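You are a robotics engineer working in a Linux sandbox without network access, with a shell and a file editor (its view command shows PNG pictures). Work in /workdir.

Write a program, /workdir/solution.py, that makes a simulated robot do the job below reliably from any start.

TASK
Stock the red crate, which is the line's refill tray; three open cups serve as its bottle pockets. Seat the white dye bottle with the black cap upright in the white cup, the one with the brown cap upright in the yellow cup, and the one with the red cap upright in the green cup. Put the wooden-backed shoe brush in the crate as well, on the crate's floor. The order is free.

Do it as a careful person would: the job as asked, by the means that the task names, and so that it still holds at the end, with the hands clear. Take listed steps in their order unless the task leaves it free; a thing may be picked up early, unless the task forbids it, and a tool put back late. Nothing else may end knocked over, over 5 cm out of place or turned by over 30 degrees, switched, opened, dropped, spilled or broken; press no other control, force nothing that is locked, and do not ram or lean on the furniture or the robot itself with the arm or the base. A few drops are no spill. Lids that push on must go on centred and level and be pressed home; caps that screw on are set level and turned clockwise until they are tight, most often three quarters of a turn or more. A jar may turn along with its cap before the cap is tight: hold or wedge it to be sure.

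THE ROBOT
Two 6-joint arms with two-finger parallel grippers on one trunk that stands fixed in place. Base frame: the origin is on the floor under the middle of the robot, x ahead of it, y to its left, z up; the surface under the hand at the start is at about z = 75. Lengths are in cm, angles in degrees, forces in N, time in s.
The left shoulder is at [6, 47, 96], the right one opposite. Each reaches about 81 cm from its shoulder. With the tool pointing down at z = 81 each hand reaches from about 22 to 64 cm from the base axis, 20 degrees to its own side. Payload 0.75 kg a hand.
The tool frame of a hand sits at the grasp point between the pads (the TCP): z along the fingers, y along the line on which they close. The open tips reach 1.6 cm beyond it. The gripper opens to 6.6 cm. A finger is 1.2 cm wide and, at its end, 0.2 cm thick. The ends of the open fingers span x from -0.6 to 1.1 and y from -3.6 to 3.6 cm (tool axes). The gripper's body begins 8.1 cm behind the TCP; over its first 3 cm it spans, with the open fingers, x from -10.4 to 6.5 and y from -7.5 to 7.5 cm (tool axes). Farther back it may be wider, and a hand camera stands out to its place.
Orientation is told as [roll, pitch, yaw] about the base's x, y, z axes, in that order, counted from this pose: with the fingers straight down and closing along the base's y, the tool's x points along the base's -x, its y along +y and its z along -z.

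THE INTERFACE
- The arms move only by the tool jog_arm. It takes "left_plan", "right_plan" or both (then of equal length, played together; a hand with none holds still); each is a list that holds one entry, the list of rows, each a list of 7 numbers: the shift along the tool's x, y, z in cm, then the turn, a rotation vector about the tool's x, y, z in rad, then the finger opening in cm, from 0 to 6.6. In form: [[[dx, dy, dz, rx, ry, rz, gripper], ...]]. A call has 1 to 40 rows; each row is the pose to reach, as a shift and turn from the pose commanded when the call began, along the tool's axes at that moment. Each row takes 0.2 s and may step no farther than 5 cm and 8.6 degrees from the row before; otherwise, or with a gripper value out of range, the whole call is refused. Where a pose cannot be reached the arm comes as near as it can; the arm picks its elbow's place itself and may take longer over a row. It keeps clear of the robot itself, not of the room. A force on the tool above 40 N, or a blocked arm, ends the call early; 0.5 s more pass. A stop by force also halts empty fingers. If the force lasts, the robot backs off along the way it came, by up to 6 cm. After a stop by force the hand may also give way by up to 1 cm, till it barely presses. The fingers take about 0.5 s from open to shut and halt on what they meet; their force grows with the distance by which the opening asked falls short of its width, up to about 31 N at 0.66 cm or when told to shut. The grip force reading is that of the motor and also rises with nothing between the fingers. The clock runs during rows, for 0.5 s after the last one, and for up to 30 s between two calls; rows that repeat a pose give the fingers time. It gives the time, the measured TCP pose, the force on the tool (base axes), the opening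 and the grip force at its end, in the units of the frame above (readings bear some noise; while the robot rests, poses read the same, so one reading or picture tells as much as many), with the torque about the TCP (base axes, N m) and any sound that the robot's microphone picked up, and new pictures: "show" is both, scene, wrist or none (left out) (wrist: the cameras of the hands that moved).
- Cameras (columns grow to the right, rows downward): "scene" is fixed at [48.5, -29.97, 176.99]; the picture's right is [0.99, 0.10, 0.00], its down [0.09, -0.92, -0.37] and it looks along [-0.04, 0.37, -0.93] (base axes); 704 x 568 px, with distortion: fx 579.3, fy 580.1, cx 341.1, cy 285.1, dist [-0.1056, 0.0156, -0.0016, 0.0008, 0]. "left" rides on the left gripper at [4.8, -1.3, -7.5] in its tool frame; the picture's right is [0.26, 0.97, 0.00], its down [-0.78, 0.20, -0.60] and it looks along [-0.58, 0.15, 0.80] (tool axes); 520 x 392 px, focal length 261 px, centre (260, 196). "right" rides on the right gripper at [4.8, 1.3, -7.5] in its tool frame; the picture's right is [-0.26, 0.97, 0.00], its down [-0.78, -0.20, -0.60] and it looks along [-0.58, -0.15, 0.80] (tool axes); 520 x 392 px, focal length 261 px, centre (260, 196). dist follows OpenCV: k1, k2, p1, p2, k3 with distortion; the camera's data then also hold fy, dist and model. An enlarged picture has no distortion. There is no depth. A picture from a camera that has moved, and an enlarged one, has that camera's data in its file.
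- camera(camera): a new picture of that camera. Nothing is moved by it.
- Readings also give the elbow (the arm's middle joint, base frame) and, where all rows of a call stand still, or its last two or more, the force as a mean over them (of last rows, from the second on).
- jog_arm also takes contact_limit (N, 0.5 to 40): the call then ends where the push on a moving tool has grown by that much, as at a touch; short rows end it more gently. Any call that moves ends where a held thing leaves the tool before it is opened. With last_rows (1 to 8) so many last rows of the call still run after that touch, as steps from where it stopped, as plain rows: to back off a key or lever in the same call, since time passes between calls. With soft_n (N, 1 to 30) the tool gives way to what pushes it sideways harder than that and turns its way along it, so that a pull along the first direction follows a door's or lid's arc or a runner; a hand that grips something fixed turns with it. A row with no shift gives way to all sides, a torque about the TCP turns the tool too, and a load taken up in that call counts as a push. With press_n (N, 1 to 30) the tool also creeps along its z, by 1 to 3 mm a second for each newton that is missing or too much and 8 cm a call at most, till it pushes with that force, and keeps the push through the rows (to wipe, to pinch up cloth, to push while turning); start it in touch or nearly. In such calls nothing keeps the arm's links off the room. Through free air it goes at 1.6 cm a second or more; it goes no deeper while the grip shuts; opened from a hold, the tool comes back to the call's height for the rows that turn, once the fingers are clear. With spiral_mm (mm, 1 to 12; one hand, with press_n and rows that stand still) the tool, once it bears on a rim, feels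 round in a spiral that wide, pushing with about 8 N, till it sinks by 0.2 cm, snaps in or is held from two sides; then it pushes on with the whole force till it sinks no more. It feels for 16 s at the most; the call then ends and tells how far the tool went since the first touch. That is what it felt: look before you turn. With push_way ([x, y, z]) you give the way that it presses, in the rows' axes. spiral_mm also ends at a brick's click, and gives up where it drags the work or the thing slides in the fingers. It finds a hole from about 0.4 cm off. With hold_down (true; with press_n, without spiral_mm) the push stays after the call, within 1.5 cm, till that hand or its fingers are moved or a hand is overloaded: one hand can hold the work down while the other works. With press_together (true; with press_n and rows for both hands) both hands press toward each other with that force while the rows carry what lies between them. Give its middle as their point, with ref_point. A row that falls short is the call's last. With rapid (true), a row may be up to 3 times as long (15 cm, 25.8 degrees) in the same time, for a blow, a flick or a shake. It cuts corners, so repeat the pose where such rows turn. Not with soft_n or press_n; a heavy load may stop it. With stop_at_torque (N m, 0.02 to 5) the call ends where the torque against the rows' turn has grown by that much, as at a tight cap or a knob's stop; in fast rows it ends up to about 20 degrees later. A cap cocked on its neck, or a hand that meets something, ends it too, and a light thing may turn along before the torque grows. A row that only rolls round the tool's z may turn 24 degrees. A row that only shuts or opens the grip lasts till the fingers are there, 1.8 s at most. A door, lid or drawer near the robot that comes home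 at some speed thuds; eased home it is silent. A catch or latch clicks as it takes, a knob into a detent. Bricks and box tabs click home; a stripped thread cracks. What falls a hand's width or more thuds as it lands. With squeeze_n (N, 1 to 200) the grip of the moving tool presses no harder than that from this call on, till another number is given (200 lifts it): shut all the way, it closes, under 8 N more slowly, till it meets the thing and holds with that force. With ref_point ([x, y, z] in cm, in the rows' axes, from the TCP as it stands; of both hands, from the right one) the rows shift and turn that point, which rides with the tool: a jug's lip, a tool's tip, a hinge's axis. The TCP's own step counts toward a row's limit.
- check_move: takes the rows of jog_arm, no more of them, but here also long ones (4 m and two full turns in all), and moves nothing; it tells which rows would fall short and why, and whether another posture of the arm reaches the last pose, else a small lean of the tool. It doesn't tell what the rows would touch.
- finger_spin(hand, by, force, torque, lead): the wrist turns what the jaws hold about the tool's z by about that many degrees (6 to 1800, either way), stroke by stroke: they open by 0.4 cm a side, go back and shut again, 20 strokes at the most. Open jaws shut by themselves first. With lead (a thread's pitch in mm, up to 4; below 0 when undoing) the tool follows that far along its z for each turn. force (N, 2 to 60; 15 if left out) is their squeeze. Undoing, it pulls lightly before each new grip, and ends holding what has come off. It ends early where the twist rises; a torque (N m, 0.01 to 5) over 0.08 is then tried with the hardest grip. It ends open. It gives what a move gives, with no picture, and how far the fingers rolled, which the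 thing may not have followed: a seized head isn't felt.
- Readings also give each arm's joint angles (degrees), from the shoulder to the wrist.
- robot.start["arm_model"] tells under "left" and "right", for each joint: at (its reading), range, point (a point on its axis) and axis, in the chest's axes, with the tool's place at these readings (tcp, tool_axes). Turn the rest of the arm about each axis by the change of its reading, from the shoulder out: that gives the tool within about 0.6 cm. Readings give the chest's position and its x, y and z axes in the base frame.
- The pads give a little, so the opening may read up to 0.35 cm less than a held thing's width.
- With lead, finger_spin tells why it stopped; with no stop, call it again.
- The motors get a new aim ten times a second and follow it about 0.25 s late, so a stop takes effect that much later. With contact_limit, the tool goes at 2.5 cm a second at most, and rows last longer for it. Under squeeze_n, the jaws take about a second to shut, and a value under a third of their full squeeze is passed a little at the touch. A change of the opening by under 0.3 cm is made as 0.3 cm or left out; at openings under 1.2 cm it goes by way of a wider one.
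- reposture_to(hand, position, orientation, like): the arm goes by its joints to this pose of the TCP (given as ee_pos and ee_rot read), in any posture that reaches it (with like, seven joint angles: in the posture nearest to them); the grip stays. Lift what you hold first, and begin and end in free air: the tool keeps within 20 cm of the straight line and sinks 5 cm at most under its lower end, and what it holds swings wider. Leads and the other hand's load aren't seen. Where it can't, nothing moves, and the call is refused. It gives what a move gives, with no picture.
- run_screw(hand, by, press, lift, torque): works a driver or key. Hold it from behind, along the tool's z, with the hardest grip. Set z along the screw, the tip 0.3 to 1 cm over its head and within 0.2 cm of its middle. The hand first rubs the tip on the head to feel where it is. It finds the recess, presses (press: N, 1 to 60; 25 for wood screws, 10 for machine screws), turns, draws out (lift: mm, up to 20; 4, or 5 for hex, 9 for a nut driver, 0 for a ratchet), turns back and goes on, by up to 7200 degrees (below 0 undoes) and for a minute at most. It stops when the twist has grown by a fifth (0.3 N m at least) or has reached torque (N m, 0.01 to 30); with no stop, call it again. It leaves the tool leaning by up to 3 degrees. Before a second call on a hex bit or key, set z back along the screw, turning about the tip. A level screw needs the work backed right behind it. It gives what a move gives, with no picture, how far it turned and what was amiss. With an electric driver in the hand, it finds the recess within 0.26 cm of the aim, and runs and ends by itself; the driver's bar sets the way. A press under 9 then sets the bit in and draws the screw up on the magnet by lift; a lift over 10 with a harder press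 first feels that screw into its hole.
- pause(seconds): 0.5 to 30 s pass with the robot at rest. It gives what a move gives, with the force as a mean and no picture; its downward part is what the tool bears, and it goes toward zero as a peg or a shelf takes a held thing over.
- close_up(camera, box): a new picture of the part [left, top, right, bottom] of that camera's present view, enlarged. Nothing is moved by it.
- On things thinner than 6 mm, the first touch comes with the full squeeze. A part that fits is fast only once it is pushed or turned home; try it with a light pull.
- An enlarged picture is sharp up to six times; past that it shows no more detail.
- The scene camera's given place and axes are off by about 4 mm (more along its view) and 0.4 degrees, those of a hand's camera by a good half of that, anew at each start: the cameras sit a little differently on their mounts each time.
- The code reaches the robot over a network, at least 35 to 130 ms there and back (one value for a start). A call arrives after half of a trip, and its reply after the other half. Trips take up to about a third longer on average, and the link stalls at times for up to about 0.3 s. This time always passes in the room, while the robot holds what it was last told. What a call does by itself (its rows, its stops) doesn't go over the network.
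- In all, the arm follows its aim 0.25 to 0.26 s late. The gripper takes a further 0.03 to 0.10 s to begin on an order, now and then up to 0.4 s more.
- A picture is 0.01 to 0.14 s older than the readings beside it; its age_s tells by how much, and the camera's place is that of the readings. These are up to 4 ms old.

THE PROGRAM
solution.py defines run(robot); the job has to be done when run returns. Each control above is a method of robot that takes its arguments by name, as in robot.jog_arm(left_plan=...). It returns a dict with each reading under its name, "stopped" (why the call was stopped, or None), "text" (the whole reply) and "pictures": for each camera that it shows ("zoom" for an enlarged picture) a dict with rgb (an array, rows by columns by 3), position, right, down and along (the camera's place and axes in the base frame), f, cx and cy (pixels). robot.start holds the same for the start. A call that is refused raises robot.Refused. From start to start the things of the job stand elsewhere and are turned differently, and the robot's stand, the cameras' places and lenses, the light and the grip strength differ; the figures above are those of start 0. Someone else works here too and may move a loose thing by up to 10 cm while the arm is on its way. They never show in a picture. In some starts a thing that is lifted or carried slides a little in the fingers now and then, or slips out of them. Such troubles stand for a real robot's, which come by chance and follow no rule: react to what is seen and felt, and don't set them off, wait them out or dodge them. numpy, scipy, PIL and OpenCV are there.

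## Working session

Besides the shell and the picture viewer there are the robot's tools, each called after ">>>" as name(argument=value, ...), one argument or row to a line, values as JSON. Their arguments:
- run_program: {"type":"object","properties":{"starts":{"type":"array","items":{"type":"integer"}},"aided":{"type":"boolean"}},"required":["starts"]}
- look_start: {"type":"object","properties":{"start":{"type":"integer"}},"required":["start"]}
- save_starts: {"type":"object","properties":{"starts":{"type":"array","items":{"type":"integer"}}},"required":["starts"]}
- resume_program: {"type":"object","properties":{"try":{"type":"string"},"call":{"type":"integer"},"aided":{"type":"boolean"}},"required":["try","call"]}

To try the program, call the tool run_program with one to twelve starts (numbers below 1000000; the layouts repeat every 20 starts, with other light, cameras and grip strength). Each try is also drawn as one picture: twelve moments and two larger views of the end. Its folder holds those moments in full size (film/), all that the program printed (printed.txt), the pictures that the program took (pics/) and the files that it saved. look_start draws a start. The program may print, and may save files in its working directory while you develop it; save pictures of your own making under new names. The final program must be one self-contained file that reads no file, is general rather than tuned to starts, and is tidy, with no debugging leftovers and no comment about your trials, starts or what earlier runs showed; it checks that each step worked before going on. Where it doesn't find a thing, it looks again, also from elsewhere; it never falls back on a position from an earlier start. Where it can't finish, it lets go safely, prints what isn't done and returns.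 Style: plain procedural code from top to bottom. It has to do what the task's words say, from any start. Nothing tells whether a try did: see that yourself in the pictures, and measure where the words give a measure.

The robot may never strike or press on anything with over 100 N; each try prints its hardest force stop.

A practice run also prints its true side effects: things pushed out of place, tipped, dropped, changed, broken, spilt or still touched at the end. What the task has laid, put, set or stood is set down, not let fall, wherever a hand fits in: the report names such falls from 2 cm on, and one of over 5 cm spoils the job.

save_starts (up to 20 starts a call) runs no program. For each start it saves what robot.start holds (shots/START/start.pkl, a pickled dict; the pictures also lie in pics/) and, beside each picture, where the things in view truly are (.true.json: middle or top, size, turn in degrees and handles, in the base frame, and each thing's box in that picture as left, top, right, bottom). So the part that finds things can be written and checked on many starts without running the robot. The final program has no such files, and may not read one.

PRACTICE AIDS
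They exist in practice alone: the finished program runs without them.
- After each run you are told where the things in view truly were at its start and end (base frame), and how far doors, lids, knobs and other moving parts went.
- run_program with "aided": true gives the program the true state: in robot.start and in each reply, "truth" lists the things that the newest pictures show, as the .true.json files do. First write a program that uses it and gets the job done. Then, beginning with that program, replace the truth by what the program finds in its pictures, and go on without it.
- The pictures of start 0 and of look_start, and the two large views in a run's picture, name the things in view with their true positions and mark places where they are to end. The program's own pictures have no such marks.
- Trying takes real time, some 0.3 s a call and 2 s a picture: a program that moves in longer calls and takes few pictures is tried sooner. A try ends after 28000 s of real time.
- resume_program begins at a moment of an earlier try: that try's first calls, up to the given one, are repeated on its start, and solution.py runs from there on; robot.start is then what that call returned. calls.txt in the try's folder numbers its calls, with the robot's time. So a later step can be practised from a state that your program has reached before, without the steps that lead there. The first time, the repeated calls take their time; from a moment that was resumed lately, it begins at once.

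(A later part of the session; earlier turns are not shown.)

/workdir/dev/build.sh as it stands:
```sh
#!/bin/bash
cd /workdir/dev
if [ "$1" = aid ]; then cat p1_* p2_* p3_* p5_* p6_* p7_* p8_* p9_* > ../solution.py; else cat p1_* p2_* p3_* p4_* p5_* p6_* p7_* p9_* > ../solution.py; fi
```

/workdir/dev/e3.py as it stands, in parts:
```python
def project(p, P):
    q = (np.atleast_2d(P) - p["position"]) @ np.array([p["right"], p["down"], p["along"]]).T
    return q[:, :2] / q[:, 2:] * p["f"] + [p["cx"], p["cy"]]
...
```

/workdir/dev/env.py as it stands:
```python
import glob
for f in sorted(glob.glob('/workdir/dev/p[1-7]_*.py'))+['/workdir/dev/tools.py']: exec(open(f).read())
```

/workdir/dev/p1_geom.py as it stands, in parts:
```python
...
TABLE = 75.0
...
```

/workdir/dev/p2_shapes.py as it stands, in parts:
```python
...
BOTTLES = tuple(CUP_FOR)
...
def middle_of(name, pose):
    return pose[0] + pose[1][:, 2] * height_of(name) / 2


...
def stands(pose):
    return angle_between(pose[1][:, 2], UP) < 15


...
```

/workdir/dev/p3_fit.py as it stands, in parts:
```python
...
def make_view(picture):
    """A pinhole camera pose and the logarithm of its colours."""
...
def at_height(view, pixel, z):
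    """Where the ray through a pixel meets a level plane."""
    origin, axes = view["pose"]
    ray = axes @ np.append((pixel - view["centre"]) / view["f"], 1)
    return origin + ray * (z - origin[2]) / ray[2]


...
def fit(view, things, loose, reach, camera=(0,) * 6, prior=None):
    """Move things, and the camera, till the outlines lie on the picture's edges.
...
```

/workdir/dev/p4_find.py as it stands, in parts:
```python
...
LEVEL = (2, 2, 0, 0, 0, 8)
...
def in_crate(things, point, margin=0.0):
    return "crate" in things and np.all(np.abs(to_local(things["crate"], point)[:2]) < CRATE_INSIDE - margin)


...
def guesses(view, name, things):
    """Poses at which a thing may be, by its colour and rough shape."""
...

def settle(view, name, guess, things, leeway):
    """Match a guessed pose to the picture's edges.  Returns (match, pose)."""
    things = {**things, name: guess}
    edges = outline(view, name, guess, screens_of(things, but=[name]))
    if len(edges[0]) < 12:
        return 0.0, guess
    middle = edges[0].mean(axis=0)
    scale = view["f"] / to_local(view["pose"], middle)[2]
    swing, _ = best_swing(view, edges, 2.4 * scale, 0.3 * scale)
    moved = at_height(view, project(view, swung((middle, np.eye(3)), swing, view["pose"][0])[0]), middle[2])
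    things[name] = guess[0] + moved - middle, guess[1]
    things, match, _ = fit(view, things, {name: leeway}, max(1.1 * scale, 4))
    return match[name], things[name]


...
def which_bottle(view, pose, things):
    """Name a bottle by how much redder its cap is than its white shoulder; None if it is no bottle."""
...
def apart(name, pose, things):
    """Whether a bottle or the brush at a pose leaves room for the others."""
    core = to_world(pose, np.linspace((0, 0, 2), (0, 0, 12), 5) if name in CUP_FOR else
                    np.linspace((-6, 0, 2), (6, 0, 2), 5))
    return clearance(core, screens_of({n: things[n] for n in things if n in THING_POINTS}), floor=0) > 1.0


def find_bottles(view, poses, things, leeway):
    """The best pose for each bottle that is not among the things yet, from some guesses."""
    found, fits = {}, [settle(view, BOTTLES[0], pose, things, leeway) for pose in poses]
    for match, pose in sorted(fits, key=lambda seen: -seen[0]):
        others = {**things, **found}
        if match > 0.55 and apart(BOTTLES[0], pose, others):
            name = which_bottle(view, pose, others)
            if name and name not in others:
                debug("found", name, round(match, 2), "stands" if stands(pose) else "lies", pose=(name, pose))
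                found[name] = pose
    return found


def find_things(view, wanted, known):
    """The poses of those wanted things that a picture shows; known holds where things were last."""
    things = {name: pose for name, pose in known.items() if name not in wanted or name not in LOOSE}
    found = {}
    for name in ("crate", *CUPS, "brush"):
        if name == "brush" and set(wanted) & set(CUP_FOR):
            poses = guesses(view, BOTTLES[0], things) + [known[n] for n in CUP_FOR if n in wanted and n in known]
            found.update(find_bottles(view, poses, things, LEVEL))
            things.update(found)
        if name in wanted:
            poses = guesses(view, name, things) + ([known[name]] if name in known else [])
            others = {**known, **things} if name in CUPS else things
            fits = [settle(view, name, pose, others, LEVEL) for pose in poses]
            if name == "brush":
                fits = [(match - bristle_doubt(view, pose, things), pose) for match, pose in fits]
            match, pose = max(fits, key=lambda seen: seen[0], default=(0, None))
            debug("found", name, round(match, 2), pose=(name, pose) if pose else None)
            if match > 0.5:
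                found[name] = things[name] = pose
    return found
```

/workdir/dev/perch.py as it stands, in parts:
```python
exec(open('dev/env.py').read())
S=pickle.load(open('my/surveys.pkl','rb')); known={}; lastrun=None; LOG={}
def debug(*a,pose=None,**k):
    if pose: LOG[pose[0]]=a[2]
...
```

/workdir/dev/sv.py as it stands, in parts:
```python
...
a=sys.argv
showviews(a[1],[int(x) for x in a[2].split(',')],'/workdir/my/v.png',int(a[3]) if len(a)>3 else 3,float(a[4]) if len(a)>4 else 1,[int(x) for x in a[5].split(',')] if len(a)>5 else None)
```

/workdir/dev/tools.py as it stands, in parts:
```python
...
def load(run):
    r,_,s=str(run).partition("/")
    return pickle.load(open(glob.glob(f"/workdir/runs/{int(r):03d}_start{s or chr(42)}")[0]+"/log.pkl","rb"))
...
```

```bash
cd /workdir; sed -n 1,270p dev/p7_*
```

```text
# ---------------------------------------------------------------- choosing grasps and places

CAP_AHEAD, BRUSH_GRIP = 0.95, 1.7
# For each hold: the opening on the way in, the squeeze, and the openings that a sound grip reads.
# A hinge hold is so light that a fallen bottle swings upright about its cap as it is lifted.
HOLDS = {"cap": (OPEN, 200, (2.47, 2.95)), "hinge": (AJAR, 8, (2.47, 3.0)),
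         "body": (OPEN, 200, (5.1, 5.8)), "across": (OPEN, 200, (3.5, 5.7)), "rake": (0.0, 200, None)}
RAKE_HOVER, RAKE_STROKE = 1.0, 5.0
SAG, STANDOFF = 3.0, 7.0
TRAVEL_HEIGHT, CARRY_HEIGHT = TABLE + 24, TABLE + CRATE_HEIGHT + 3.5


def parking(hand):
    position = SHOULDER[hand] + turn("z", 25 if hand == "left" else -25) @ [20.0, 0, 14]
    return position, aim(bearing_of(hand, position), 10)


def approach(tool):
    """The poses above and just short of a grasp."""
    near = backed(tool, STANDOFF)
    return raised(near, max(TRAVEL_HEIGHT - near[0][2], 2)), near


def lifted(tool, pose, name, hold):
    """The tool pose that has a thing just above the crate's rim."""
    if hold == "hinge":
        return raised(tool, CARRY_HEIGHT + CAP_MIDDLE - handle(name, pose)[2])
    return raised(tool, CARRY_HEIGHT - to_world(pose, THING_POINTS[name])[:, 2].min())


def free_way(things, hand, name, hold, tool, pose):
    """The least clearance of a hand that comes to a thing at a pose and lifts it, or the reverse."""
    top = raised(lifted(tool, pose, name, hold), SAG)
    if stretch(hand, top if hold == "cap" else tool) > REACH + 0.5:
        return -99.0
    screens, points = screens_of(things, but=[name]), HAND_POINTS[HOLDS[hold][0]]
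    gap = path_clearance(hand, [tool], screens, points)
    if gap < -0.5:
        return gap
    above, near = approach(tool)
    return path_clearance(hand, line(above, near, 4) + line(near, tool, 2.5) + line(tool, top, 4), screens, points)


def bottle_grasps(hand, pose, hold):
    """(cost, tool pose) pairs for a hold on a bottle."""
    if hold == "cap":
        for swerve, tilt in itertools.product((0, -25, 25, -50, 50), range(30, 70, 5)):
            axes = aim(bearing_of(hand, pose[0]) + swerve, tilt)
            yield tilt / 10 + abs(swerve) / 12, backed((to_world(pose, CAP_MIDDLE * UP), axes), CAP_AHEAD)
        return
    down = heading(pose[1].T @ -UP)
    heights, slopes, ahead = (((CAP_MIDDLE,), range(0, 111, 10), CAP_AHEAD) if hold == "hinge" else
                              ((7.0, 4.5), range(30, 151, 10), 0.3))
    for height, roll, slope, spin in itertools.product(heights, range(-36, 37, 12), slopes, (0, 180)):
        tool = compose(pose, backed((height * UP, aim(down + roll, slope, spin)), ahead))
        tilt = angle_between(tool[1][:, 2], -UP)
        if tilt < 62:
            yield abs(roll) / 15 + tilt / 40 + (heights[0] - height) / 2, tool


def brush_grasps(pose, hold):
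    """(cost, tool pose) pairs across the brush, or with the shut fingers over one of its long edges."""
    roll = max((0, 90, 180, 270), key=lambda roll: (pose[1] @ turn("x", roll))[2, 2])
    frame = handle("brush", pose), pose[1] @ turn("x", roll)
    half_width, half_height = (1.9, 2.6) if roll % 180 else (2.6, 1.9)
    leans, shifts, insets = (((0, -10, 10, -20, 20), (0, 2, 3.5, 5, 6.5, -2, -3.5, -5, -6.5), (0,)) if hold == "across" else
                             ((-28, 28, -36, 36), (0, 2, -2), (0, 1.4)))
    for end, tilt, lean, shift, inset in itertools.product((0, 180), (0, 6, 12, 18, 27, 36), leans, shifts, insets):
        axes = aim(0, tilt) @ turn("x", lean)
        grasp = np.array([-shift, 0, BRUSH_GRIP]), axes
        if hold == "rake":
            tips = np.array([-shift, np.sign(axes[1, 2]) * (half_width - inset), half_height + RAKE_HOVER])
            grasp = backed((tips, axes), 1.6)
        cost = shift ** 2 / 35 + tilt ** 2 / 700 + abs(lean) / 10 + 3 * inset
        yield cost, compose((frame[0], frame[1] @ turn("z", end)), grasp)


def grasps(things, name, hold):
    """Ways in which a hand can get at a thing, as plans that lack their end, the cheapest first."""
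    pose, ranked = things[name], []
    for hand in HANDS:
        for cost, tool in brush_grasps(pose, hold) if name == "brush" else bottle_grasps(hand, pose, hold):
            angles = wrist_angles(hand, within_reach(hand, tool)) if stretch(hand, tool) < REACH + 0.5 else None
            if angles is not None:
                crossing = max(abs(bearing_of(hand, tool[0])) - 45, 0)
                ranked.append((cost + crossing / 4 + abs(angles[2]) / 150, hand, tool))
    for cost, hand, tool in sorted(ranked, key=lambda option: option[0]):
        gap = free_way(things, hand, name, hold, tool, pose)
        if gap > {"cap": 1.0, "rake": -0.3}.get(hold, 0.4):
            yield {"name": name, "hand": hand, "hold": hold, "tool": tool, "cost": cost - min(gap, 1.5),
                   "spot": None, "final": False}


def hangs_ahead(name, held):
    """Whether a bottle is held by its cap from a slant, so that it may face any way when upright."""
    return name in CUP_FOR and held[1][0, 2] < -0.35 and held[1][2, 2] < -0.3 and abs(held[0][2]) > 4


def holding_pose(hand, name, held, spot):
    """The tool pose that has a held thing at a spot."""
    if not (stands(spot) and hangs_ahead(name, held)):
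        return compose(spot, inverse(held))
    axis = held[1][:, 2]
    axes = aim(bearing_of(hand, spot[0]), angle_between(axis, -UP), -heading(-axis))
    return spot[0] - axes @ held[0], axes


def goal_spots(things, name):
    """The poses in which a thing may end."""
    if name in CUP_FOR:
        seat = raised(things[CUP_FOR[name]], CUP_FLOOR)
        return [seat] if apart(name, seat, {n: things[n] for n in things if n != name}) else []
    screens = screens_of(things, but=[name])
    axes = turn("z", -heading(things[name][1][:, 0])) @ nearest_roll(things[name][1], BRUSH_ROLLS)
    spots = [compose(things["crate"], laid(name, np.array([along, across, CRATE_FLOOR]), turn("z", skew) @ axes))
             for along, across, skew in itertools.product(np.arange(-8, 8.1), np.arange(-8, 8.1), (-10, 0, 10))]
    spots = [spot for spot in spots if clearance(to_world(spot, THING_POINTS[name]), screens, floor=0) > 1.2]
    return spots + [swung(spot, turn("z", 180), handle(name, spot)) for spot in spots]


def direct_plans(things, name):
    """Plans that put a thing in its place or, for a fallen bottle, stand it up."""
    pose = things[name]
    hold = "across" if name == "brush" else "cap" if stands(pose) else "hinge"
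    if hold == "hinge":
        yield from grasps(things, name, hold)
        return
    spots, screens = goal_spots(things, name), screens_of(things, but=[name])
    for plan in grasps(things, name, hold):
        hand, held, ends = plan["hand"], compose(inverse(plan["tool"]), pose), []
        for spot in spots:
            end = holding_pose(hand, name, held, spot)
            if stretch(hand, end) < REACH + 0.5 and wrist_angles(hand, within_reach(hand, end)) is not None:
                strain = max(stretch(hand, end) - 55, 0) ** 2 / 25
                ends.append((strain - min(clearance(to_world(end, HAND_POINTS[OPEN]), screens), 2), spot, end))
        for cost, spot, end in sorted(ends, key=lambda option: option[0])[:3]:
            if free_way(things, hand, name, hold, end, spot) > (1.0 if hold == "cap" else 0.2):
                yield {**plan, "cost": plan["cost"] + cost, "spot": spot, "final": True}
                break


def spare_spots(job, hand, name, hold, held, pose):
    """Bare places where a thing, held at a pose, could be set down for the time being."""
    things, screens = job["things"], screens_of(job["things"], but=[name])
    lying = hold == "body"
    axes = turn_onto(pose[1][:, 2], flat(pose[1][:, 2]) if lying else UP) @ pose[1]
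    if name == "brush":
        axes = nearest_roll(pose[1], BRUSH_ROLLS)
    places = GRID[::6, ::6].reshape(-1, 2)
    costs = (np.abs(np.linalg.norm(places - SHOULDER[hand][:2], axis=1) - 45) / 8
             + np.linalg.norm(places - handle(name, pose)[:2], axis=1) / 10)
    options = []
    for cost, place in sorted(zip(costs, map(tuple, places)))[:350]:
        for angle in (0, -30, 30, -60, 60, -100, 100):
            spot = laid(name, resting(things, np.array(place)), turn("z", angle) @ axes)
            points = to_world(spot, THING_POINTS[name])
            inside = in_crate(things, spot[0])
            room = 3.0 if inside and not lying else job["room"][cells_at(points)].min()
            room = min(room, clearance(points, screens, floor=0)) if room > 1.5 else room
            if room > 1.5:
                options.append((cost + abs(angle) / 60 + inside - min(room, 6) / 2, spot))
    for _, spot in sorted(options, key=lambda option: option[0])[:150]:
        if free_way(things, hand, name, "body" if lying else "across" if name == "brush" else "cap",
                    holding_pose(hand, name, held, spot), spot) > 1.0:
            yield spot


def handy_spot(job, hand, name, hold, held, pose):
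    """A spare spot from which the job can go on, or None."""
    spots = itertools.islice(spare_spots(job, hand, name, hold, held, pose), 0, 40, 3)
    return next((spot for spot in spots if any(direct_plans({**job["things"], name: spot}, name))), None)


def relay_plans(job, name):
    """Plans that only move a thing to where it is easier to take."""
    pose = job["things"][name]
    hold = "across" if name == "brush" else "cap" if stands(pose) else "body"
    for plan in itertools.islice(grasps(job["things"], name, hold), 3):
        spot = handy_spot(job, plan["hand"], name, hold, compose(inverse(plan["tool"]), pose), pose)
        if spot:
            yield {**plan, "spot": spot}


def rake_plans(things, name):
    """Plans that draw the brush sideways, off something that leaves no room for a finger."""
    pose, screens = things[name], screens_of(things, but=[name])
    for plan in grasps(things, name, "rake") if name == "brush" else ():
        side = np.cross(UP, pose[1][:, 0])
        stroke = -np.sign(side @ plan["tool"][1][:, 2]) * RAKE_STROKE * side
        spot, end = (pose[0] + stroke, pose[1]), (plan["tool"][0] + stroke, plan["tool"][1])
        if (clearance(to_world(spot, THING_POINTS[name]), screens, floor=0) > 2
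                and free_way(things, plan["hand"], name, "rake", end, spot) > 0.5):
            yield {**plan, "spot": spot}


def meets_body(job, plan):
    """Whether the robot would refuse a grasp for coming too near itself."""
    hand, (position, axes) = plan["hand"], plan["tool"]
    poses = [within_reach(hand, pose) for pose in (*approach(plan["tool"]), (position - [0.6, 0, 0], axes))]
    rows = rows_from(job["command"][hand], poses, HOLDS[plan["hold"]][0])
    return "robot's body" in job["robot"].check_move(**{hand + "_plan": [rows]})["text"]


def rotated(items, by):
    return items[by % len(items):] + items[:by % len(items)] if items else items


def choose_plan(job, todo):
    """The next move.  As tries come to nothing, other grasps, other kinds of move and other things go first."""
    things = job["things"]
    for name in sorted(todo, key=lambda name: job["tries"][name] // 4):
        if {name, "crate", CUP_FOR.get(name, "crate")} <= set(things):
            misses = job["misses"][name]
            for kind in rotated([direct_plans(things, name), relay_plans(job, name), rake_plans(things, name)], misses // 4):
                for plan in rotated(sorted(itertools.islice(kind, 10), key=lambda plan: plan["cost"]), misses // 2 * 3):
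                    if not meets_body(job, plan):
                        return plan
            debug("no plan", name, things[name][0], things[name][1][:, 2])
    return None


# ---------------------------------------------------------------- taking and putting

def travel(job, hand, goal, name=None, held=None):
    """Swing a hand, with what it holds, to a pose above the things.  Returns whether it got there."""
    screens = screens_of(job["things"], but=[name]) + arm_screens(tool_pose(job, OTHER[hand]), OPEN)
    points = np.vstack([HAND_POINTS[OPEN], to_world(held, THING_POINTS[name])]) if name else HAND_POINTS[OPEN]
    bow = route(hand, tool_pose(job, hand), goal, screens, points, SAG - 1 if name else 0)
    debug("travel", hand, goal[0], bow)
    if bow is None:
        return False
    if name in CUP_FOR:
        goal = raised(goal, 1.5)
    return follow(job, hand, arc(hand, job["command"][hand], goal, 2.2 if name else 3.5, *bow)) is None


def park(job, hand):
    """Take an empty hand back along its fingers, up, and out of the scene camera's way."""
    now = tool_pose(job, hand)
    if now[0][2] < TRAVEL_HEIGHT - 1:
        above, near = approach(raised((now[0], job["command"][hand][1]), 1.5))
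        follow(job, hand, line(job["command"][hand], near, 1.5) + line(near, above, 3))
    job["grip"][hand] = OPEN
    for _ in range(3):
        if np.linalg.norm(tool_pose(job, hand)[0] - parking(hand)[0]) < 4 or travel(job, hand, parking(hand)):
            break
        position, axes = job["command"][hand]
        go_straight(job, hand, (position + 5 * UP + 3 * unit(flat(SHOULDER[hand] - position)), axes), 2.5)


def undisturbed(job):
    """Whether all that the scene camera can see past the arms is still where it was."""
    view, things = scene_view(job), job["things"]
    for name, pose in things.items():
        if len(outline(view, name, pose, screens_of(things, but=[name]))[0]) > 25:
            match, seen = settle(view, name, pose, things, LEVEL)
            if match < 0.3 or np.linalg.norm(seen[0] - pose[0]) > 2:
                debug("DISTURBED", name, round(match, 2), seen[0] - pose[0])
                return False
    return True


def steer(job, plan):
    """Bring the hand to a plan's grasp by its own camera.  Returns the thing's pose in the tool frame."""
    name, hand, tool = plan["name"], plan["hand"], plan["tool"]
    others = {n: pose for n, pose in job["things"].items() if n != name}
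    pose = job["things"][name]
    grasp = compose(inverse(pose), tool)
```

```bash
cd /workdir; sed -n 270,540p dev/p7_*; cat dev/p9_* dev/e10.py dev/cov.py
```

```text
    grasp = compose(inverse(pose), tool)
    above, near = approach(tool)
    if plan["hold"] == "cap":
        dip = turn("y", np.clip(angle_between(tool[1][:, 2], -UP) - 35, 0, 12))
        above, near = ((position, axes @ dip) for position, axes in (above, near))
    job["grip"][hand] = HOLDS[plan["hold"]][0]
    if not travel(job, hand, above) or not (job["misses"][name] % 3 == 2 or undisturbed(job)):
        return None
    if go_straight(job, hand, near, 2.5):
        return None
    for look, back in enumerate((3.0, 0.2, 0, 0, 0, 0, 0, 0)):
        view, now = hand_view(job, hand)
        pose, match = sight(view, name, pose, others, 60 if look == 0 else 24)
        goal = compose(pose, grasp)
        error = to_local(now, goal[0])
        debug("take", name, back, "match", round(match, 2), "error", error, pose=(name, pose), view=view)
        if match < 0.4 or np.linalg.norm(goal[0] - tool[0]) > 4:
            return None
        if look > 1 and np.all(np.abs(error) < np.array([0.22, 0.3, 0.28]) + 0.08 * max(look - 4, 0)):
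            return compose(inverse(now), pose)
        turning = (look < 2,) * 3
        if plan["hold"] == "cap":
            goal, turning = (goal[0], tool[1]), (look == 0, 0, look == 0)
        if correct(job, hand, backed(goal, back), turning=turning):
            return None
    return None


def grips(job, hand):
    """Whether the shut fingers still have something between them."""
    return job["grip"][hand] == 0 and opening_of(job, hand) > 1.8


def take(job, plan):
    """Grip a thing and lift it clear of the crate.  Returns its pose in the tool frame, or None."""
    name, hand, hold = plan["name"], plan["hand"], plan["hold"]
    opening, squeeze, (narrowest, widest) = HOLDS[hold]
    held = steer(job, plan)
    if held is None:
        return None
    job["set down"].discard(name)
    width = set_grip(job, hand, 0.0, squeeze)
    debug("width", width)
    if not narrowest < width < widest:
        set_grip(job, hand, opening)
        return None
    now = tool_pose(job, hand)
    rise = lifted(plan["tool"], job["things"][name], name, hold)[0][2] - plan["tool"][0][2]
    top = raised((now[0], job["command"][hand][1]), rise + (1.5 if hold == "across" else SAG))
    go_straight(job, hand, top, 0.9 if hold == "hinge" else 1.5)
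    if hold == "hinge" and grips(job, hand):
        set_grip(job, hand, 0.0)
    if not grips(job, hand):
        return None
    view, now = hand_view(job, hand)
    poses = [compose(now, held)]
    if hold == "hinge":
        axis, pivot = poses[0][1][:, 2], handle(name, poses[0])
        upright = UP - (UP @ now[1][:, 1]) * now[1][:, 1]
        swing = turn_vector(turn_onto(axis, upright))
        poses = [swung(poses[0], turn_by(swing * share), pivot) for share in (0.85, 1.0, 0.7, 0.55, 0.35, 0.0)]
    pose, match = max((sight(view, name, pose, {}, 20) for pose in poses), key=lambda seen: seen[1])
    debug("lifted", name, "match", round(match, 2), "w", opening_of(job, hand), "slid", to_local(now, handle(name, pose)) - handle(name, held), "tilt", round(angle_between(pose[1][:, 2], UP)), pose=(name, pose), view=view)
    return compose(inverse(now), pose if match > 0.4 else poses[0])


def rake(job, plan):
    """Hook the shut fingertips over the brush's edge and draw it aside."""
    hand, stroke = plan["hand"], plan["spot"][0] - job["things"][plan["name"]][0]
    if steer(job, plan):
        down = raised(job["command"][hand], -RAKE_HOVER - 1.2)
        end = down[0] + stroke, down[1]
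        follow(job, hand, line(job["command"][hand], down, 0.5) + line(down, end, 0.6) + line(end, raised(end, 2), 1))


def levelled(hand, tool, axis):
    """Tool axes that bring a held bottle's axis upright by the wrist's pitch and roll alone."""
    across = turn("z", bearing_of(hand, tool[0]))[:, 1]
    wanted = turn_vector(turn_onto(axis, UP))
    pitch, roll, _ = np.linalg.lstsq(np.c_[across, tool[1][:, 2], axis], wanted, rcond=0.05)[0]
    return turn_by(pitch * across) @ turn_by(roll * tool[1][:, 2]) @ tool[1]


def post_watcher(job, plan):
    """Bring the free hand's camera to look at a plan's spot.  Returns the camera's true pose, or None."""
    name, hand, tool, spot = plan["name"], plan["hand"], plan["tool"], plan["spot"]
    down = holding_pose(hand, name, compose(inverse(tool), job["things"][name]), spot)
    poses = [raised(spot, height) for height in (12, 3)]
    holder = [raised(down, 12), raised(down, 3), tool, approach(tool)[0]]
    for post in watch_posts(job, OTHER[hand], name, poses, holder)[:40:8]:
        if travel(job, OTHER[hand], post):
            things, match, view = register(hand_view(job, OTHER[hand])[0], job["things"])
            debug("register", {n: round(m, 2) for n, m in match.items()}, view=view, things=things)
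            if sum(match.values()) > 2.0:
                job["things"] = things
                return view["pose"]
    return None


def put(job, plan, held, camera):
    """Carry the held thing to its place and lower it there under the other hand's eye."""
    name, hand, spot, things = plan["name"], plan["hand"], plan["spot"], job["things"]
    over = lifted(holding_pose(hand, name, held, spot), spot, name, plan["hold"])
    if not travel(job, hand, raised(over, 1), name, held):
        return False
    mouth = height_of(CUP_FOR[name]) - CUP_FLOOR if name in CUP_FOR else CRATE_HEIGHT - CRATE_FLOOR
    wanted, before, slack = np.inf, np.inf, 0.3 if name in CUP_FOR else 0.5
    for look in range(18):
        view, now = hand_view(job, OTHER[hand])[0], tool_pose(job, hand)
        expected = compose(now, held)
        seen, match = track({**view, "pose": camera}, {**things, name: expected}, name, sure=wanted < mouth)
        pose = seen[name] if match[name] > 0.4 else expected
        held = compose(inverse(now), pose)
        target = raised(seen[CUP_FOR[name]], CUP_FLOOR) if name in CUP_FOR else spot
        pivot, aimed = (pose[0], target[0]) if name in CUP_FOR else (handle(name, pose), handle(name, target))
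        height, offset = pivot[2] - aimed[2], np.linalg.norm(flat(aimed - pivot))
        axes = levelled(hand, now, pose[1][:, 2]) if name in CUP_FOR else target[1] @ pose[1].T @ now[1]
        askew = np.degrees(np.linalg.norm(turn_vector(attainable(job, hand, (now[0], axes)) @ now[1].T)))
        debug("put", name, [round(m, 2) for n, m in match.items()], "error", aimed - pivot, "askew", round(askew, 1), "w", opening_of(job, hand), pose=(name, pose), view={**view, "pose": camera}, things=seen, target=target)
        if not grips(job, hand) or (look == 0 and match.get(CUP_FOR.get(name), 1) < 0.25):
            return False
        if height < 0.35 or (wanted < 0 and height < 1.0):
            set_grip(job, hand, OPEN)
            return True
        if height < mouth - 0.7:
            wanted = 2.0 if height > 3 and name not in CUP_FOR else -0.7
        elif wanted < mouth:
            sinking = height < before - 0.5 and offset < 2 * slack
            wanted = mouth - 2.0 if sinking else mouth + 3.0
        elif look > 0 and height < mouth + 3 and offset < slack + 0.02 * look and askew < 3 + 0.3 * look:
            wanted = mouth - 2.0
        else:
            wanted = max(min(height - 1.0, mouth + 2.2), mouth + 0.9)
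        if wanted < mouth and name in CUP_FOR:
            axes = now[1]
        goal, before = aimed + wanted * UP, height
        axes = attainable(job, hand, (goal + now[0] - pivot, axes))
        if correct(job, hand, (goal - axes @ to_local(now, pivot), axes), 1.0):
            return False
    return False


def set_down(job, hand, name, held, spot):
    """Set the held thing down on a bare spot, going by the arm's readings."""
    now, tool = tool_pose(job, hand), holding_pose(hand, name, held, spot)
    rise = lifted(now, compose(now, held), name, "body")[0][2] - now[0][2]
    if rise > 1 and go_straight(job, hand, raised(job["command"][hand], rise + 1)):
        return False
    if not travel(job, hand, raised(lifted(tool, spot, name, "body"), 1), name, held):
        return False
    for height in (5.0, 1.5, -0.8):
        if not grips(job, hand) or correct(job, hand, raised(tool, height), 1.0, turning=(height > 1,) * 3):
            return False
        debug("set down", name, height, tool_pose(job, hand)[0] - tool[0])
    set_grip(job, hand, AJAR if opening_of(job, hand) < 4 else OPEN)
    job["things"][name] = spot
    return True


def let_go(job, plan, held):
    """Leave a thing that is still in the hand on the first spot that will take it."""
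    name, hand, hold = plan["name"], plan["hand"], plan["hold"]
    pose = compose(tool_pose(job, hand), held)
    spots = [] if plan["final"] else [plan["spot"] or handy_spot(job, hand, name, hold, held, pose)]
    spots += [job["things"][name]] if hold != "hinge" else []
    for spot in itertools.chain(spots, itertools.islice(spare_spots(job, hand, name, hold, held, pose), 0, 30, 6)):
        debug("let go", name, spot and spot[0])
        if not grips(job, hand) or (spot and set_down(job, hand, name, held, spot)):
            return
    lowest = to_world(compose(tool_pose(job, hand), held), THING_POINTS[name])[:, 2].min()
    go_straight(job, hand, raised(job["command"][hand], TABLE - lowest - 1), 0.5, contact_limit=20)


def carry_out(job, plan):
    """Make one move.  The hand ends empty and open; the next survey tells what came of it."""
    name, hand = plan["name"], plan["hand"]
    debug("plan", name, plan["hold"], round(plan["cost"], 2), hand, to_polar(hand, plan["tool"]), plan["spot"] and (plan["spot"][0], round(heading(plan["spot"][1][:, 0]))))
    camera, held = post_watcher(job, plan) if plan["final"] else None, None
    if plan["hold"] == "rake":
        rake(job, plan)
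    elif camera or not plan["final"]:
        held = take(job, plan)
    if held and plan["final"] and put(job, plan, held, camera):
        job["set down"].add(name)
    elif held and grips(job, hand):
        let_go(job, plan, held)
    if job["grip"][hand] == 0:
        set_grip(job, hand, HOLDS[plan["hold"]][0])
    job["tries"][name] += 1
    job["misses"][name] += 1
    park(job, hand)
    park(job, OTHER[hand])


# ---------------------------------------------------------------- the job

def survey(job):
    """Find all things anew: in the scene picture, and where it doesn't show one, with the hands."""
    known, found = job["things"], {}
    for _ in range(2):
        view = with_table(scene_view(job))
        found.update(find_things(view, [name for name in SHAPE if name not in found], {**known, **found}))
        if len(found) == len(SHAPE):
            break
    job["room"] = view["room"]
    job["things"] = {**known, **found}
    for hand, bearing in (("left", -35), ("left", 0), ("right", 35), ("right", 0)):
        missing = [name for name in SHAPE if name not in found and (name in LOOSE or name not in known)]
        if missing:
            debug("MISSING", missing)
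            park(job, OTHER[hand])
            if travel(job, hand, (SHOULDER[hand] + turn("z", bearing) @ [33.0, 0, 14], aim(bearing, 0))):
                view = hand_view(job, hand)[0]
                if "crate" in job["things"]:
                    _, match, placed = register(view, job["things"])
                    view = placed if match["crate"] > 0.5 else view
                found.update(find_things(with_table(view), missing, job["things"]))
                job["things"].update(found)
    job["things"] = {name: pose for name, pose in job["things"].items() if name in found or name not in LOOSE}
    for name in set(LOOSE) & set(found) & set(known):
        if np.linalg.norm(handle(name, found[name]) - handle(name, known[name])) > 3:
            job["misses"][name] = 0
    for hand in HANDS:
        park(job, hand)


def in_place(job, name):
    """Whether a thing was set down by the hand and is now seen where it belongs."""
    things = job["things"]
    if name not in things or name not in job["set down"]:
        return False
    pose = things[name]
    if name in CUP_FOR:
        return stands(pose) and cup_round(things, pose[0]) == CUP_FOR[name]
    ends = handle(name, pose) + np.outer((-7, 7), pose[1][:, 0])
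    return all(in_crate(things, end) and end[2] < TABLE + CRATE_FLOOR + 3.5 for end in ends)


def run(robot):
    job = {"robot": robot, "reading": robot.start, "grip": dict.fromkeys(HANDS, OPEN), "things": {},
           "set down": set(), "tries": dict.fromkeys(LOOSE, 0), "misses": dict.fromkeys(LOOSE, 0)}
    views = {hand: make_view(robot.start["pictures"][hand]) for hand in HANDS}
    job["command"] = {hand: tool_pose(job, hand) for hand in HANDS}
    job["mount"] = {hand: compose(inverse(tool_pose(job, hand)), views[hand]["pose"]) for hand in HANDS}
    job["lens"] = views["left"]
    for hand in HANDS:
        park(job, hand)
    moves, stalls = 0, 0
    while True:
        survey(job)
        todo = [name for name in LOOSE if not in_place(job, name)]
        if not todo or moves == 24 or stalls == 2:
            break
        plan = choose_plan(job, todo)
        if plan:
            carry_out(job, plan)
        moves, stalls = moves + 1, 0 if plan else stalls + 1
    for name in todo:
        print(f"Not done: the {name} is not in the {CUP_FOR.get(name, 'crate')}"
              + ("." if name in job["things"] else " and can't be found."))
    if not todo:
        print("Done: the three bottles stand in their cups and the brush lies in the crate.")

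import pickle, time, traceback
np.set_printoptions(precision=2, suppress=True, linewidth=200)
NAMES={'black dye bottle':'black bottle','brown dye bottle':'brown bottle','red dye bottle':'red bottle','shoe brush':'brush','reject crate':'crate','mixing cup':'white cup','batch cup':'yellow cup','used glue cup':'green cup'}
def true_things(tr):
    T={t['name']:t for t in tr}; out={}
    for n,m in NAMES.items():
        if n not in T: continue
        t=T[n]; c=np.array(t['centre'],float)
        if 'bottle' in n:
            ax=unit(np.array(T[n+' cap']['centre'])-c) if n+' cap' in T and t['tilt']>0 else (UP if t['tilt']<45 else turn('z',t['yaw']+90)[:,0])
            out[m]=(c-7.4*ax,turn_onto(UP,ax))
        else:
            R=turn('z',t['yaw'])@turn('x',t['tilt'] if t['tilt']>20 else 0); out[m]=(c-R[:,2]*t['size'][2]/2,R)
    for n,m in {'mix cup':'white cup','mixed cup':'yellow cup','dirty cup':'green cup'}.items():
        if n in T and m not in out: out[m]=(np.array(T[n]['top'])-0.4*UP,np.eye(3))
    return out
DBG = {"calls": [], "views": [], "n": 0, "truth": None, "clock": 0}
class Spy:
    def __init__(s, robot): s.r = robot; s.start = robot.start; s.Refused = robot.Refused; DBG["calls"].append(("start", {}, robot.start))
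    def resumed(s):
        if s.start.get("clock") != 0:
            s.start = {**s.r.pause(seconds=0.5), "pictures": {h: s.r.camera(camera=h)["pictures"][h] for h in HANDS}}
            DBG["calls"][0] = ("start", {}, s.start); DBG["resumed"] = True
        return s
    def __getattr__(s, k):
        def f(**kw):
            r = getattr(s.r, k)(**kw); DBG["n"] += 1
            DBG["calls"].append((k, kw, r)); DBG["clock"] = r.get("clock", DBG["clock"])
            if r.get("truth") and r.get("pictures"): DBG["truth"] = r["truth"]
            if r.get("stopped"): debug("STOP", r["stopped"][:110])
            if "out of reach" in r.get("text", ""): debug("SHORT", re.search("out of reach.*", r["text"]).group()[45:170])
            for key in r:
                if "sound" in key or "heard" in key: debug("SOUND", key, r[key])
            return r
        return f
def debug(*a, pose=None, view=None, things=None, target=None):
    extra = ""
    if pose and DBG["truth"]:
        T = true_things(DBG["truth"])
        if pose[0] in T:
            t = T[pose[0]]
            extra = f" | off {(pose[1][0] - t[0] if pose[0] != 'brush' else handle('brush', pose[1]) - handle('brush', t)).round(1)} ax {np.degrees(np.cross(t[1][:, 2], pose[1][1][:, 2])[:2]).round(1)}"
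    if view is not None:
        DBG["views"].append({"n": DBG["n"], "tag": a[0], "pose": view["pose"], "screens": view["screens"], "things": things or dict([pose]), "name": pose[0] if pose else None})
        extra += f" v{len(DBG['views']) - 1}"
    DBG["out"].write(f"{DBG['n']} {DBG['clock']:.0f}s " + " ".join(str(x) for x in a).replace("np.float64", "") + extra + "\n"); DBG["out"].flush()
_in_place = in_place
def in_place(job, name):
    if DBG.pop("resumed", None): job["set down"] |= set(LOOSE)
    return _in_place(job, name)
_run = run
def run(robot):
    DBG["out"] = open("out.txt", "w")
    try: _run(Spy(robot).resumed())
    finally:
        DBG["out"].close(); DBG.pop("out"); pickle.dump(DBG, open("log.pkl", "wb"))

_put = put
def put(job, plan, held, camera):
    name, hand, spot = plan["name"], plan["hand"], plan["spot"]
    if name in CUP_FOR and name not in job.setdefault("dropped", set()):
        job["dropped"].add(name)
        rng = np.random.default_rng(int(abs(job["robot"].start["left_ee_pos"][0]) * 100) + len(job["dropped"]))
        goal = raised(lifted(holding_pose(hand, name, held, spot), spot, name, plan["hold"]), 2.5)
        poses = arc(hand, job["command"][hand], goal, 0.8)
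        share = rng.uniform(0.35, 0.9)
        poses = poses[:int(len(poses) * share)]
        follow(job, hand, poses[2::3] + poses[-1:])
        debug("DROP", name, round(share, 2), compose(tool_pose(job, hand), held)[0] - job["things"]["crate"][0])
        set_grip(job, hand, OPEN)
        return False
    return _put(job, plan, held, camera)
exec(open('dev/env.py').read()); import time
def setup(i):
    tr=sum([json.load(open(f'shots/{i}/pics/000_{c}.true.json'))['things'] for c in ('scene','left','right')],[])
    T=true_things(tr); c=T['crate'][0]-[54,5,75]
    g=GRID-c[:2]; bare=(g[...,0]>28)&(g[...,0]<74)&(g[...,1]>-37)&(g[...,1]<48)&~((abs(g[...,0]-54)<13.7)&(abs(g[...,1]-5)<18.7))
    return T,cv2.distanceTransform(np.pad(bare.astype(np.uint8),1),cv2.DIST_L2,5)[1:-1,1:-1]*CELL
def status(T,room,n,pose):
    if clearance(to_world(pose,THING_POINTS[n]),screens_of(T,but=[n]),floor=0)<0.05: return '.'
    job={'things':{**T,n:pose},'room':room}
    if any(direct_plans(job['things'],n)): return 'D'
    return 'R' if any(relay_plans(job,n)) else 'K' if any(rake_plans(job['things'],n)) else 'X'
if __name__=='__main__':
  mode,n=sys.argv[1],sys.argv[2].replace('_',' ')
  for i in map(int,sys.argv[3:]):
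    T,room=setup(i); t=time.time(); rows=[]
    for m in LOOSE:
        if m==n: break
        T[m]=next(direct_plans(T,m))['spot']
    if mode=='move':
        for dy in (9,6,5,4,3,0,-4,-8):
            rows.append(''.join(status(T,room,n,(T[n][0]+[dx,dy*(1 if T[n][0][1]<T['crate'][0][1] else -1),0],T[n][1])) if np.hypot(dx,dy)<=10 else ' ' for dx in (-9,-6,-3,0,3,6,9)))
    elif mode=='crate':
        rng=np.random.default_rng(1); out=''
        while len(out)<40:
            p=to_world(T['crate'],np.array([rng.uniform(-17,17),rng.uniform(-12,12),0.4]))
            st=status(T,room,n,laid(n,p,turn('ZY',[rng.uniform(0,360),90]) if len(out)<25 else np.eye(3)))
            out+=st.strip('.')
        rows=[out[:25],out[25:]]
    elif mode=='rand':
        rng=np.random.default_rng(1); out=''
        while len(out)<60:
            p=T[n][0]+[rng.uniform(-12,12),rng.uniform(-12,12),0]
            out+=status(T,room,n,laid(n,p,turn('ZY',[rng.uniform(0,360),90]) if n!='brush' else turn('ZX',[rng.uniform(0,360),rng.choice(BRUSH_ROLLS)]))).strip('.')
        rows=[out]
    else:
        for d in (10,14,18):
            rows.append(''.join(status(T,room,n,laid(n,T[n][0]+d*turn('z',a)[:,0],turn('ZY',[a,90]))) for a in range(0,360,30)))
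    print(i,n,' | '.join(rows),'%.0fs'%(time.time()-t))
```

```bash
cd /workdir; python3 - <<'E'
p='dev/p4_find.py'; s=open(p).read()
old=s[s.index('def find_bottles'):s.index('def find_things')]
new='''def perched(view, match, pose, things):
    """A bottle's (match, pose), or a clearly better one up on the rims of the crate and the cups."""
    name, middle = BOTTLES[0], middle_of(BOTTLES[0], pose)
    higher = at_height(view, project(view, middle), middle[2] + 9)
    if not (0.4 < match < 0.88 and pose[0][2] < TABLE + 6 and in_crate(things, higher, -3)):
        return match, pose
    things, matches, _ = fit(view, {**things, name: (pose[0] + higher - middle, pose[1])}, {name: (4, 4, 5, 6, 6, 6)}, 5)
    rise = middle_of(name, things[name])[2] - middle[2]
    return (matches[name], things[name]) if matches[name] > max(match + 0.12, 0.85) and 6 < rise < 11 else (match, pose)


def find_bottles(view, poses, things):
    """The best pose for each bottle that is not among the things yet, from some guesses."""
    found, fits = {}, [perched(view, *settle(view, BOTTLES[0], pose, things), things) for pose in poses]
    for match, pose in sorted(fits, key=lambda seen: -seen[0]):
        others = {**things, **found}
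        if match > 0.55 and apart(BOTTLES[0], pose, others):
            name = which_bottle(view, pose, others)
            if name and name not in others:
                debug("found", name, round(match, 2), "stands" if stands(pose) else "lies", pose=(name, pose))
                found[name] = pose
    return found


'''
s=s.replace(old,new)
s=s.replace("def settle(view, name, guess, things, leeway):","def settle(view, name, guess, things):").replace("{name: leeway}, max(1.1","{name: LEVEL}, max(1.1")
s=s.replace("find_bottles(view, poses, things, LEVEL)","find_bottles(view, poses, things)").replace("settle(view, name, pose, others, LEVEL)","settle(view, name, pose, others)")
open(p,'w').write(s)
p='dev/p7_flow.py'; s=open(p).read()
s=s.replace("settle(view, name, pose, things, LEVEL)","settle(view, name, pose, things)")
open(p,'w').write(s)
E
grep -n "settle(\|LEVEL" dev/*.py | grep -v "^dev/e[0-9]"; cat dev/env.py | head -20; bash dev/build.sh; timeout 500 python3 dev/perch.py x | grep -n '!!!\|MISS\|z8[5-9]\|z9' | cut -c1-200
```

```text
dev/p4_find.py:17:LEVEL = (2, 2, 0, 0, 0, 8)
dev/p4_find.py:118:def settle(view, name, guess, things):
dev/p4_find.py:129:    things, match, _ = fit(view, things, {name: LEVEL}, max(1.1 * scale, 4))
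dev/p4_find.py:184:    found, fits = {}, [perched(view, *settle(view, BOTTLES[0], pose, things), things) for pose in poses]
dev/p4_find.py:207:            fits = [settle(view, name, pose, others) for pose in poses]
dev/p7_flow.py:258:            match, seen = settle(view, name, pose, things)
import glob
for f in sorted(glob.glob('/workdir/dev/p[1-7]_*.py'))+['/workdir/dev/tools.py']: exec(open(f).read())
3:23/23 53 bla MISSING(77.8) | bro z77.8 m0.96 d0.4 t-0 | red z82.4 m1.00 d0.3 t0
7:23/23 187 bla z82.4 m0.78 d0.5 t0 | bro MISSING(78.3) | red z82.4 m1.00 d0.3 t0
19:23/26 140 bla z83.2 m0.95 d0.6 t0 | bro z92.1 m0.98 d0.6 t-1 | red z82.4 m1.00 d0.5 t0
20:23/26 193 bla z83.2 m0.95 d0.6 t0 | bro z92.1 m0.98 d0.6 t-1 | red z77.8 m1.00 d0.5 t-0
21:23/26 216 bla z83.2 m0.92 d0.6 t0 | bro z92.1 m0.99 d0.6 t-1 | red z82.4 m1.00 d0.5 t0
22:23/26 249 bla z83.2 m0.91 d0.6 t0 | bro z92.1 m0.99 d0.6 t-1 | red z83.2 m1.00 d0.6 t0
31:23/30 223 bla z83.2 m1.00 d1.4 t0 | bro z83.2 m1.00 d1.4 t0 | red z86.2 m1.00 d1.5 t3
34:23/32 72 bla MISSING(82.4) | bro z82.4 m0.96 d0.5 t0 | red z82.4 m1.00 d0.2 t0
35:23/32 96 bla MISSING(82.4) | bro z82.4 m0.96 d0.5 t0 | red z82.4 m1.00 d0.2 t0
36:23/32 117 bla MISSING(82.2) | bro z82.4 m0.97 d0.5 t0 | red z82.4 m1.00 d0.2 t0
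37:23/32 149 bla z77.8 m1.00 d0.6 t-0 | bro z86.9 m0.98 d0.4 t-2 | red z82.4 m1.00 d0.2 t0
38:23/32 194 bla z77.8 m1.00 d0.6 t-0 | bro z86.9 m0.98 d0.5 t-2 | red z77.8 m1.00 d0.4 t0
39:23/32 211 bla z77.8 m1.00 d0.6 t-0 | bro z86.9 m1.00 d0.5 t-2 | red z82.4 m1.00 d0.2 t0
40:23/32 238 bla z77.8 m1.00 d0.6 t-0 | bro z86.9 m1.00 d0.6 t-2 | red z83.2 m1.00 d0.3 t0
41:23/32 254 bla z77.8 m1.00 d0.6 t-0 | bro z86.9 m1.00 d0.6 t-2 | red z83.2 m1.00 d0.3 t0
42:23/32 269 bla z77.8 m0.99 d0.5 t-0 | bro z86.9 m1.00 d0.6 t-2 | red z83.2 m1.00 d0.3 t0
43:23/32 289 bla z77.8 m0.98 d0.6 t-0 | bro z86.9 m1.00 d0.5 t-2 | red z83.2 m1.00 d0.3 t0
44:23/32 373 bla z77.8 m1.00 d0.5 t0 | bro z86.9 m0.98 d0.5 t-2 | red z83.2 m1.00 d0.3 t0
45:23/32 393 bla z82.4 m0.99 d0.6 t0 | bro z86.9 m1.00 d0.5 t-2 | red z83.2 m1.00 d0.3 t0
46:23/32 456 bla z82.4 m0.99 d0.6 t0 | bro MISSING(78.5) | red z83.2 m1.00 d0.3 t0
```

```bash
cd /workdir; cat > /tmp/a.py <<'E'
exec(open('dev/env.py').read())
S=pickle.load(open('my/surveys.pkl','rb'))
ims=[]
for run,k,pic,truth,reading in S:
    if (run,k) in (('23/23',53),('23/23',187),('23/32',72),('23/32',456)):
        im=pic['rgb'].copy(); view=make_view(pic)
        for t in truth:
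            if 'dye bottle' in t['name'] and 'cap' not in t['name']:
                p=project(view,np.array(t['centre'],float)); cv2.putText(im,t['name'][:3],tuple(int(x) for x in p),0,0.4,(255,0,255),1)
                print(run,k,t['name'],t['centre'],t['tilt'])
        ims.append(im)
cv2.imwrite('my/v.png',np.vstack([np.hstack(ims[:2]),np.hstack(ims[2:])])[...,::-1])
E
python3 /tmp/a.py
```

```text
23/23 53 black dye bottle [53.6, 25.7, 77.8] 90
23/23 53 brown dye bottle [28.0, 49.7, 77.8] 90
23/23 53 red dye bottle [33.0, -21.0, 82.4] 0
23/23 187 black dye bottle [41.2, 34.7, 82.4] 0
23/23 187 brown dye bottle [45.6, 14.2, 78.3] 92
23/23 187 red dye bottle [33.0, -21.0, 82.4] 0
23/32 72 black dye bottle [43.6, 49.6, 82.4] 0
23/32 72 brown dye bottle [49.0, 31.0, 82.4] 0
23/32 72 red dye bottle [33.0, -21.0, 82.4] 0
23/32 456 black dye bottle [52.6, 39.4, 82.4] 0
23/32 456 brown dye bottle [50.4, 13.0, 78.5] 91
23/32 456 red dye bottle [49.6, -8.2, 83.2] 0
```

View /workdir/my/v.png

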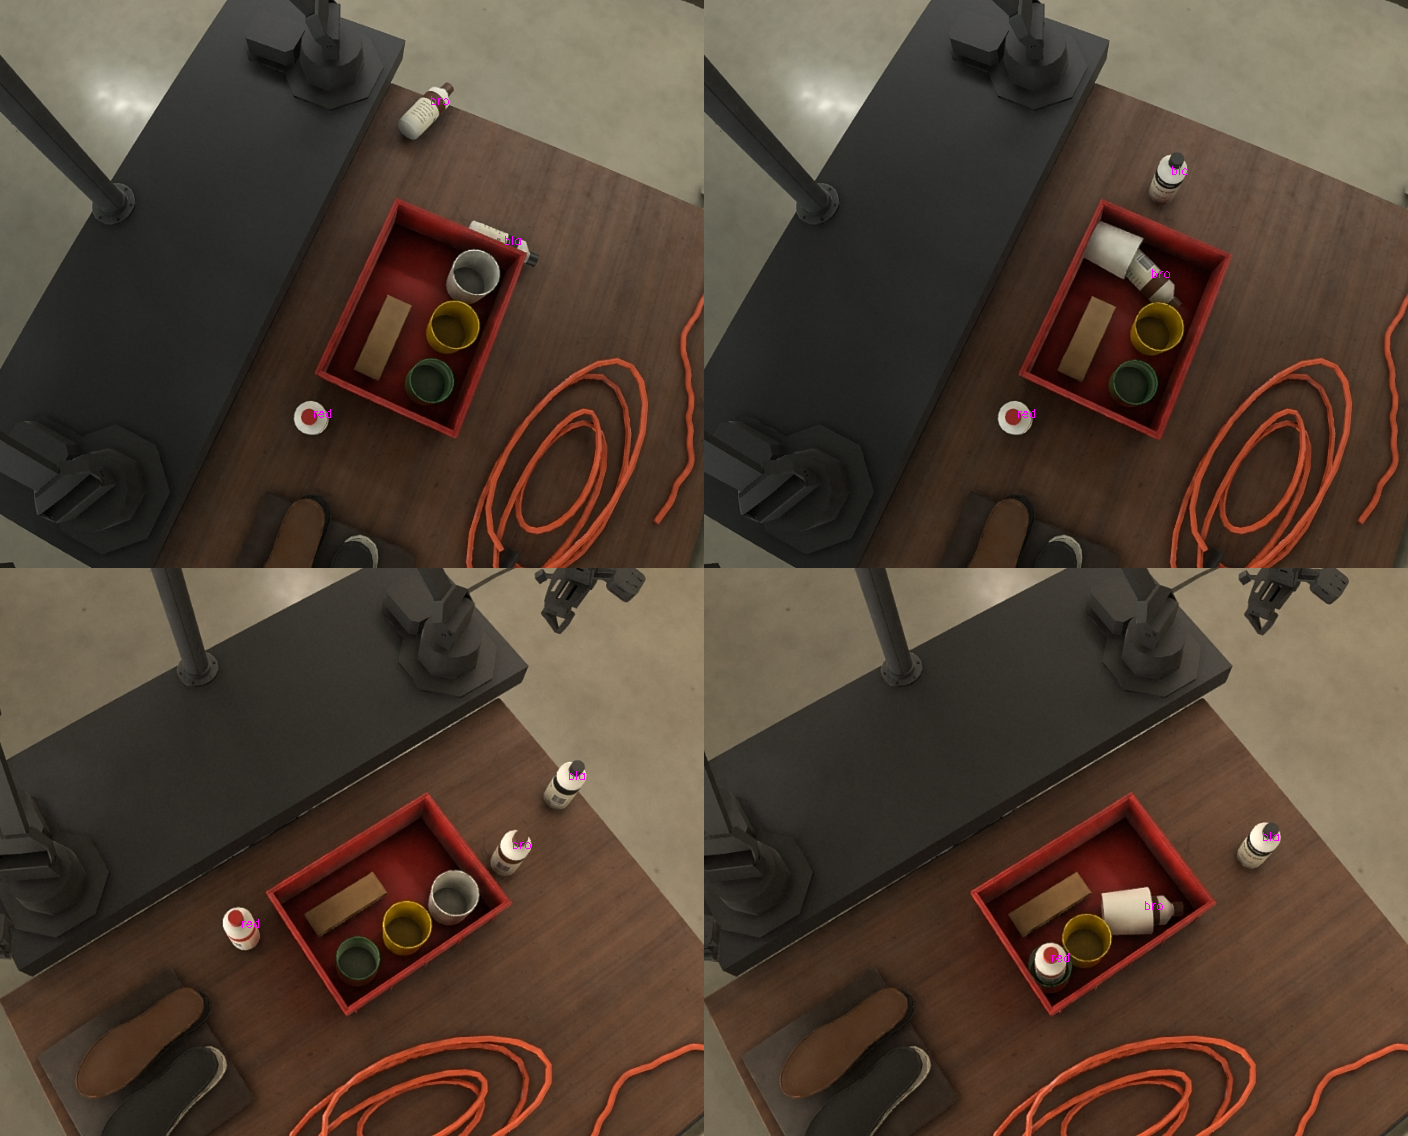

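```bash
cd /workdir; cp dev/p5_arm.py /tmp/p5.bak; cp dev/p7_flow.py /tmp/p7.bak; 
(timeout 280 python3 dev/cov.py move brown_bottle 0 7 8 > /tmp/c0a.txt &  timeout 280 python3 dev/cov.py move red_bottle 0 13 9 > /tmp/c0b.txt & timeout 280 python3 dev/cov.py move black_bottle 0 7 8 > /tmp/c0c.txt & wait); cat /tmp/c0?.txt; nproc
```

```text
0 brown bottle   ...   |  .....  |  .....  | DDDDDDD | DDDDDDD | DDDDDDD | DDDDDDD |  DDDDD  4s
7 brown bottle   ...   |  .....  |  .....  | DDDDDDD | DDDDDDD | DDDDDDD | DDDDDDD |  DDDDD  6s
8 brown bottle   ...   |  .....  |  .....  | DDDDDDD | DDDDDDD | DDDDDDD | DDDDDDD |  DDDDD  3s
0 red bottle   ...   |  D....  |  D....  | DDDDDDD | DDDDDDD | DDDDDDD | DDDDDDD |  DDDDD  4s
13 red bottle   ...   |  D....  |  D....  | DDDDDDD | DDDDDDD | DDDDDDD | DDDDDDD |  DDDDD  5s
9 red bottle   ...   |  D....  |  D....  | DDDDDDD | DDDDDDD | DDDDDDD | DDDDDDD |  DDDDD  3s
0 black bottle   ...   |  .....  |  .....  | DDDDDDD | DDDDDD. | DDDDDD. | DDDDDDD |  DDDDD  3s
7 black bottle   ...   |  .....  |  .....  | DDDDDDD | DDDDDD. | DDDDDD. | DDDDDDD |  DDDDD  3s
8 black bottle   ...   |  .....  |  .....  | DDDDDDD | DDDDDD. | DDDDDD. | DDDDDDD |  DDDDD  3s
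2
```

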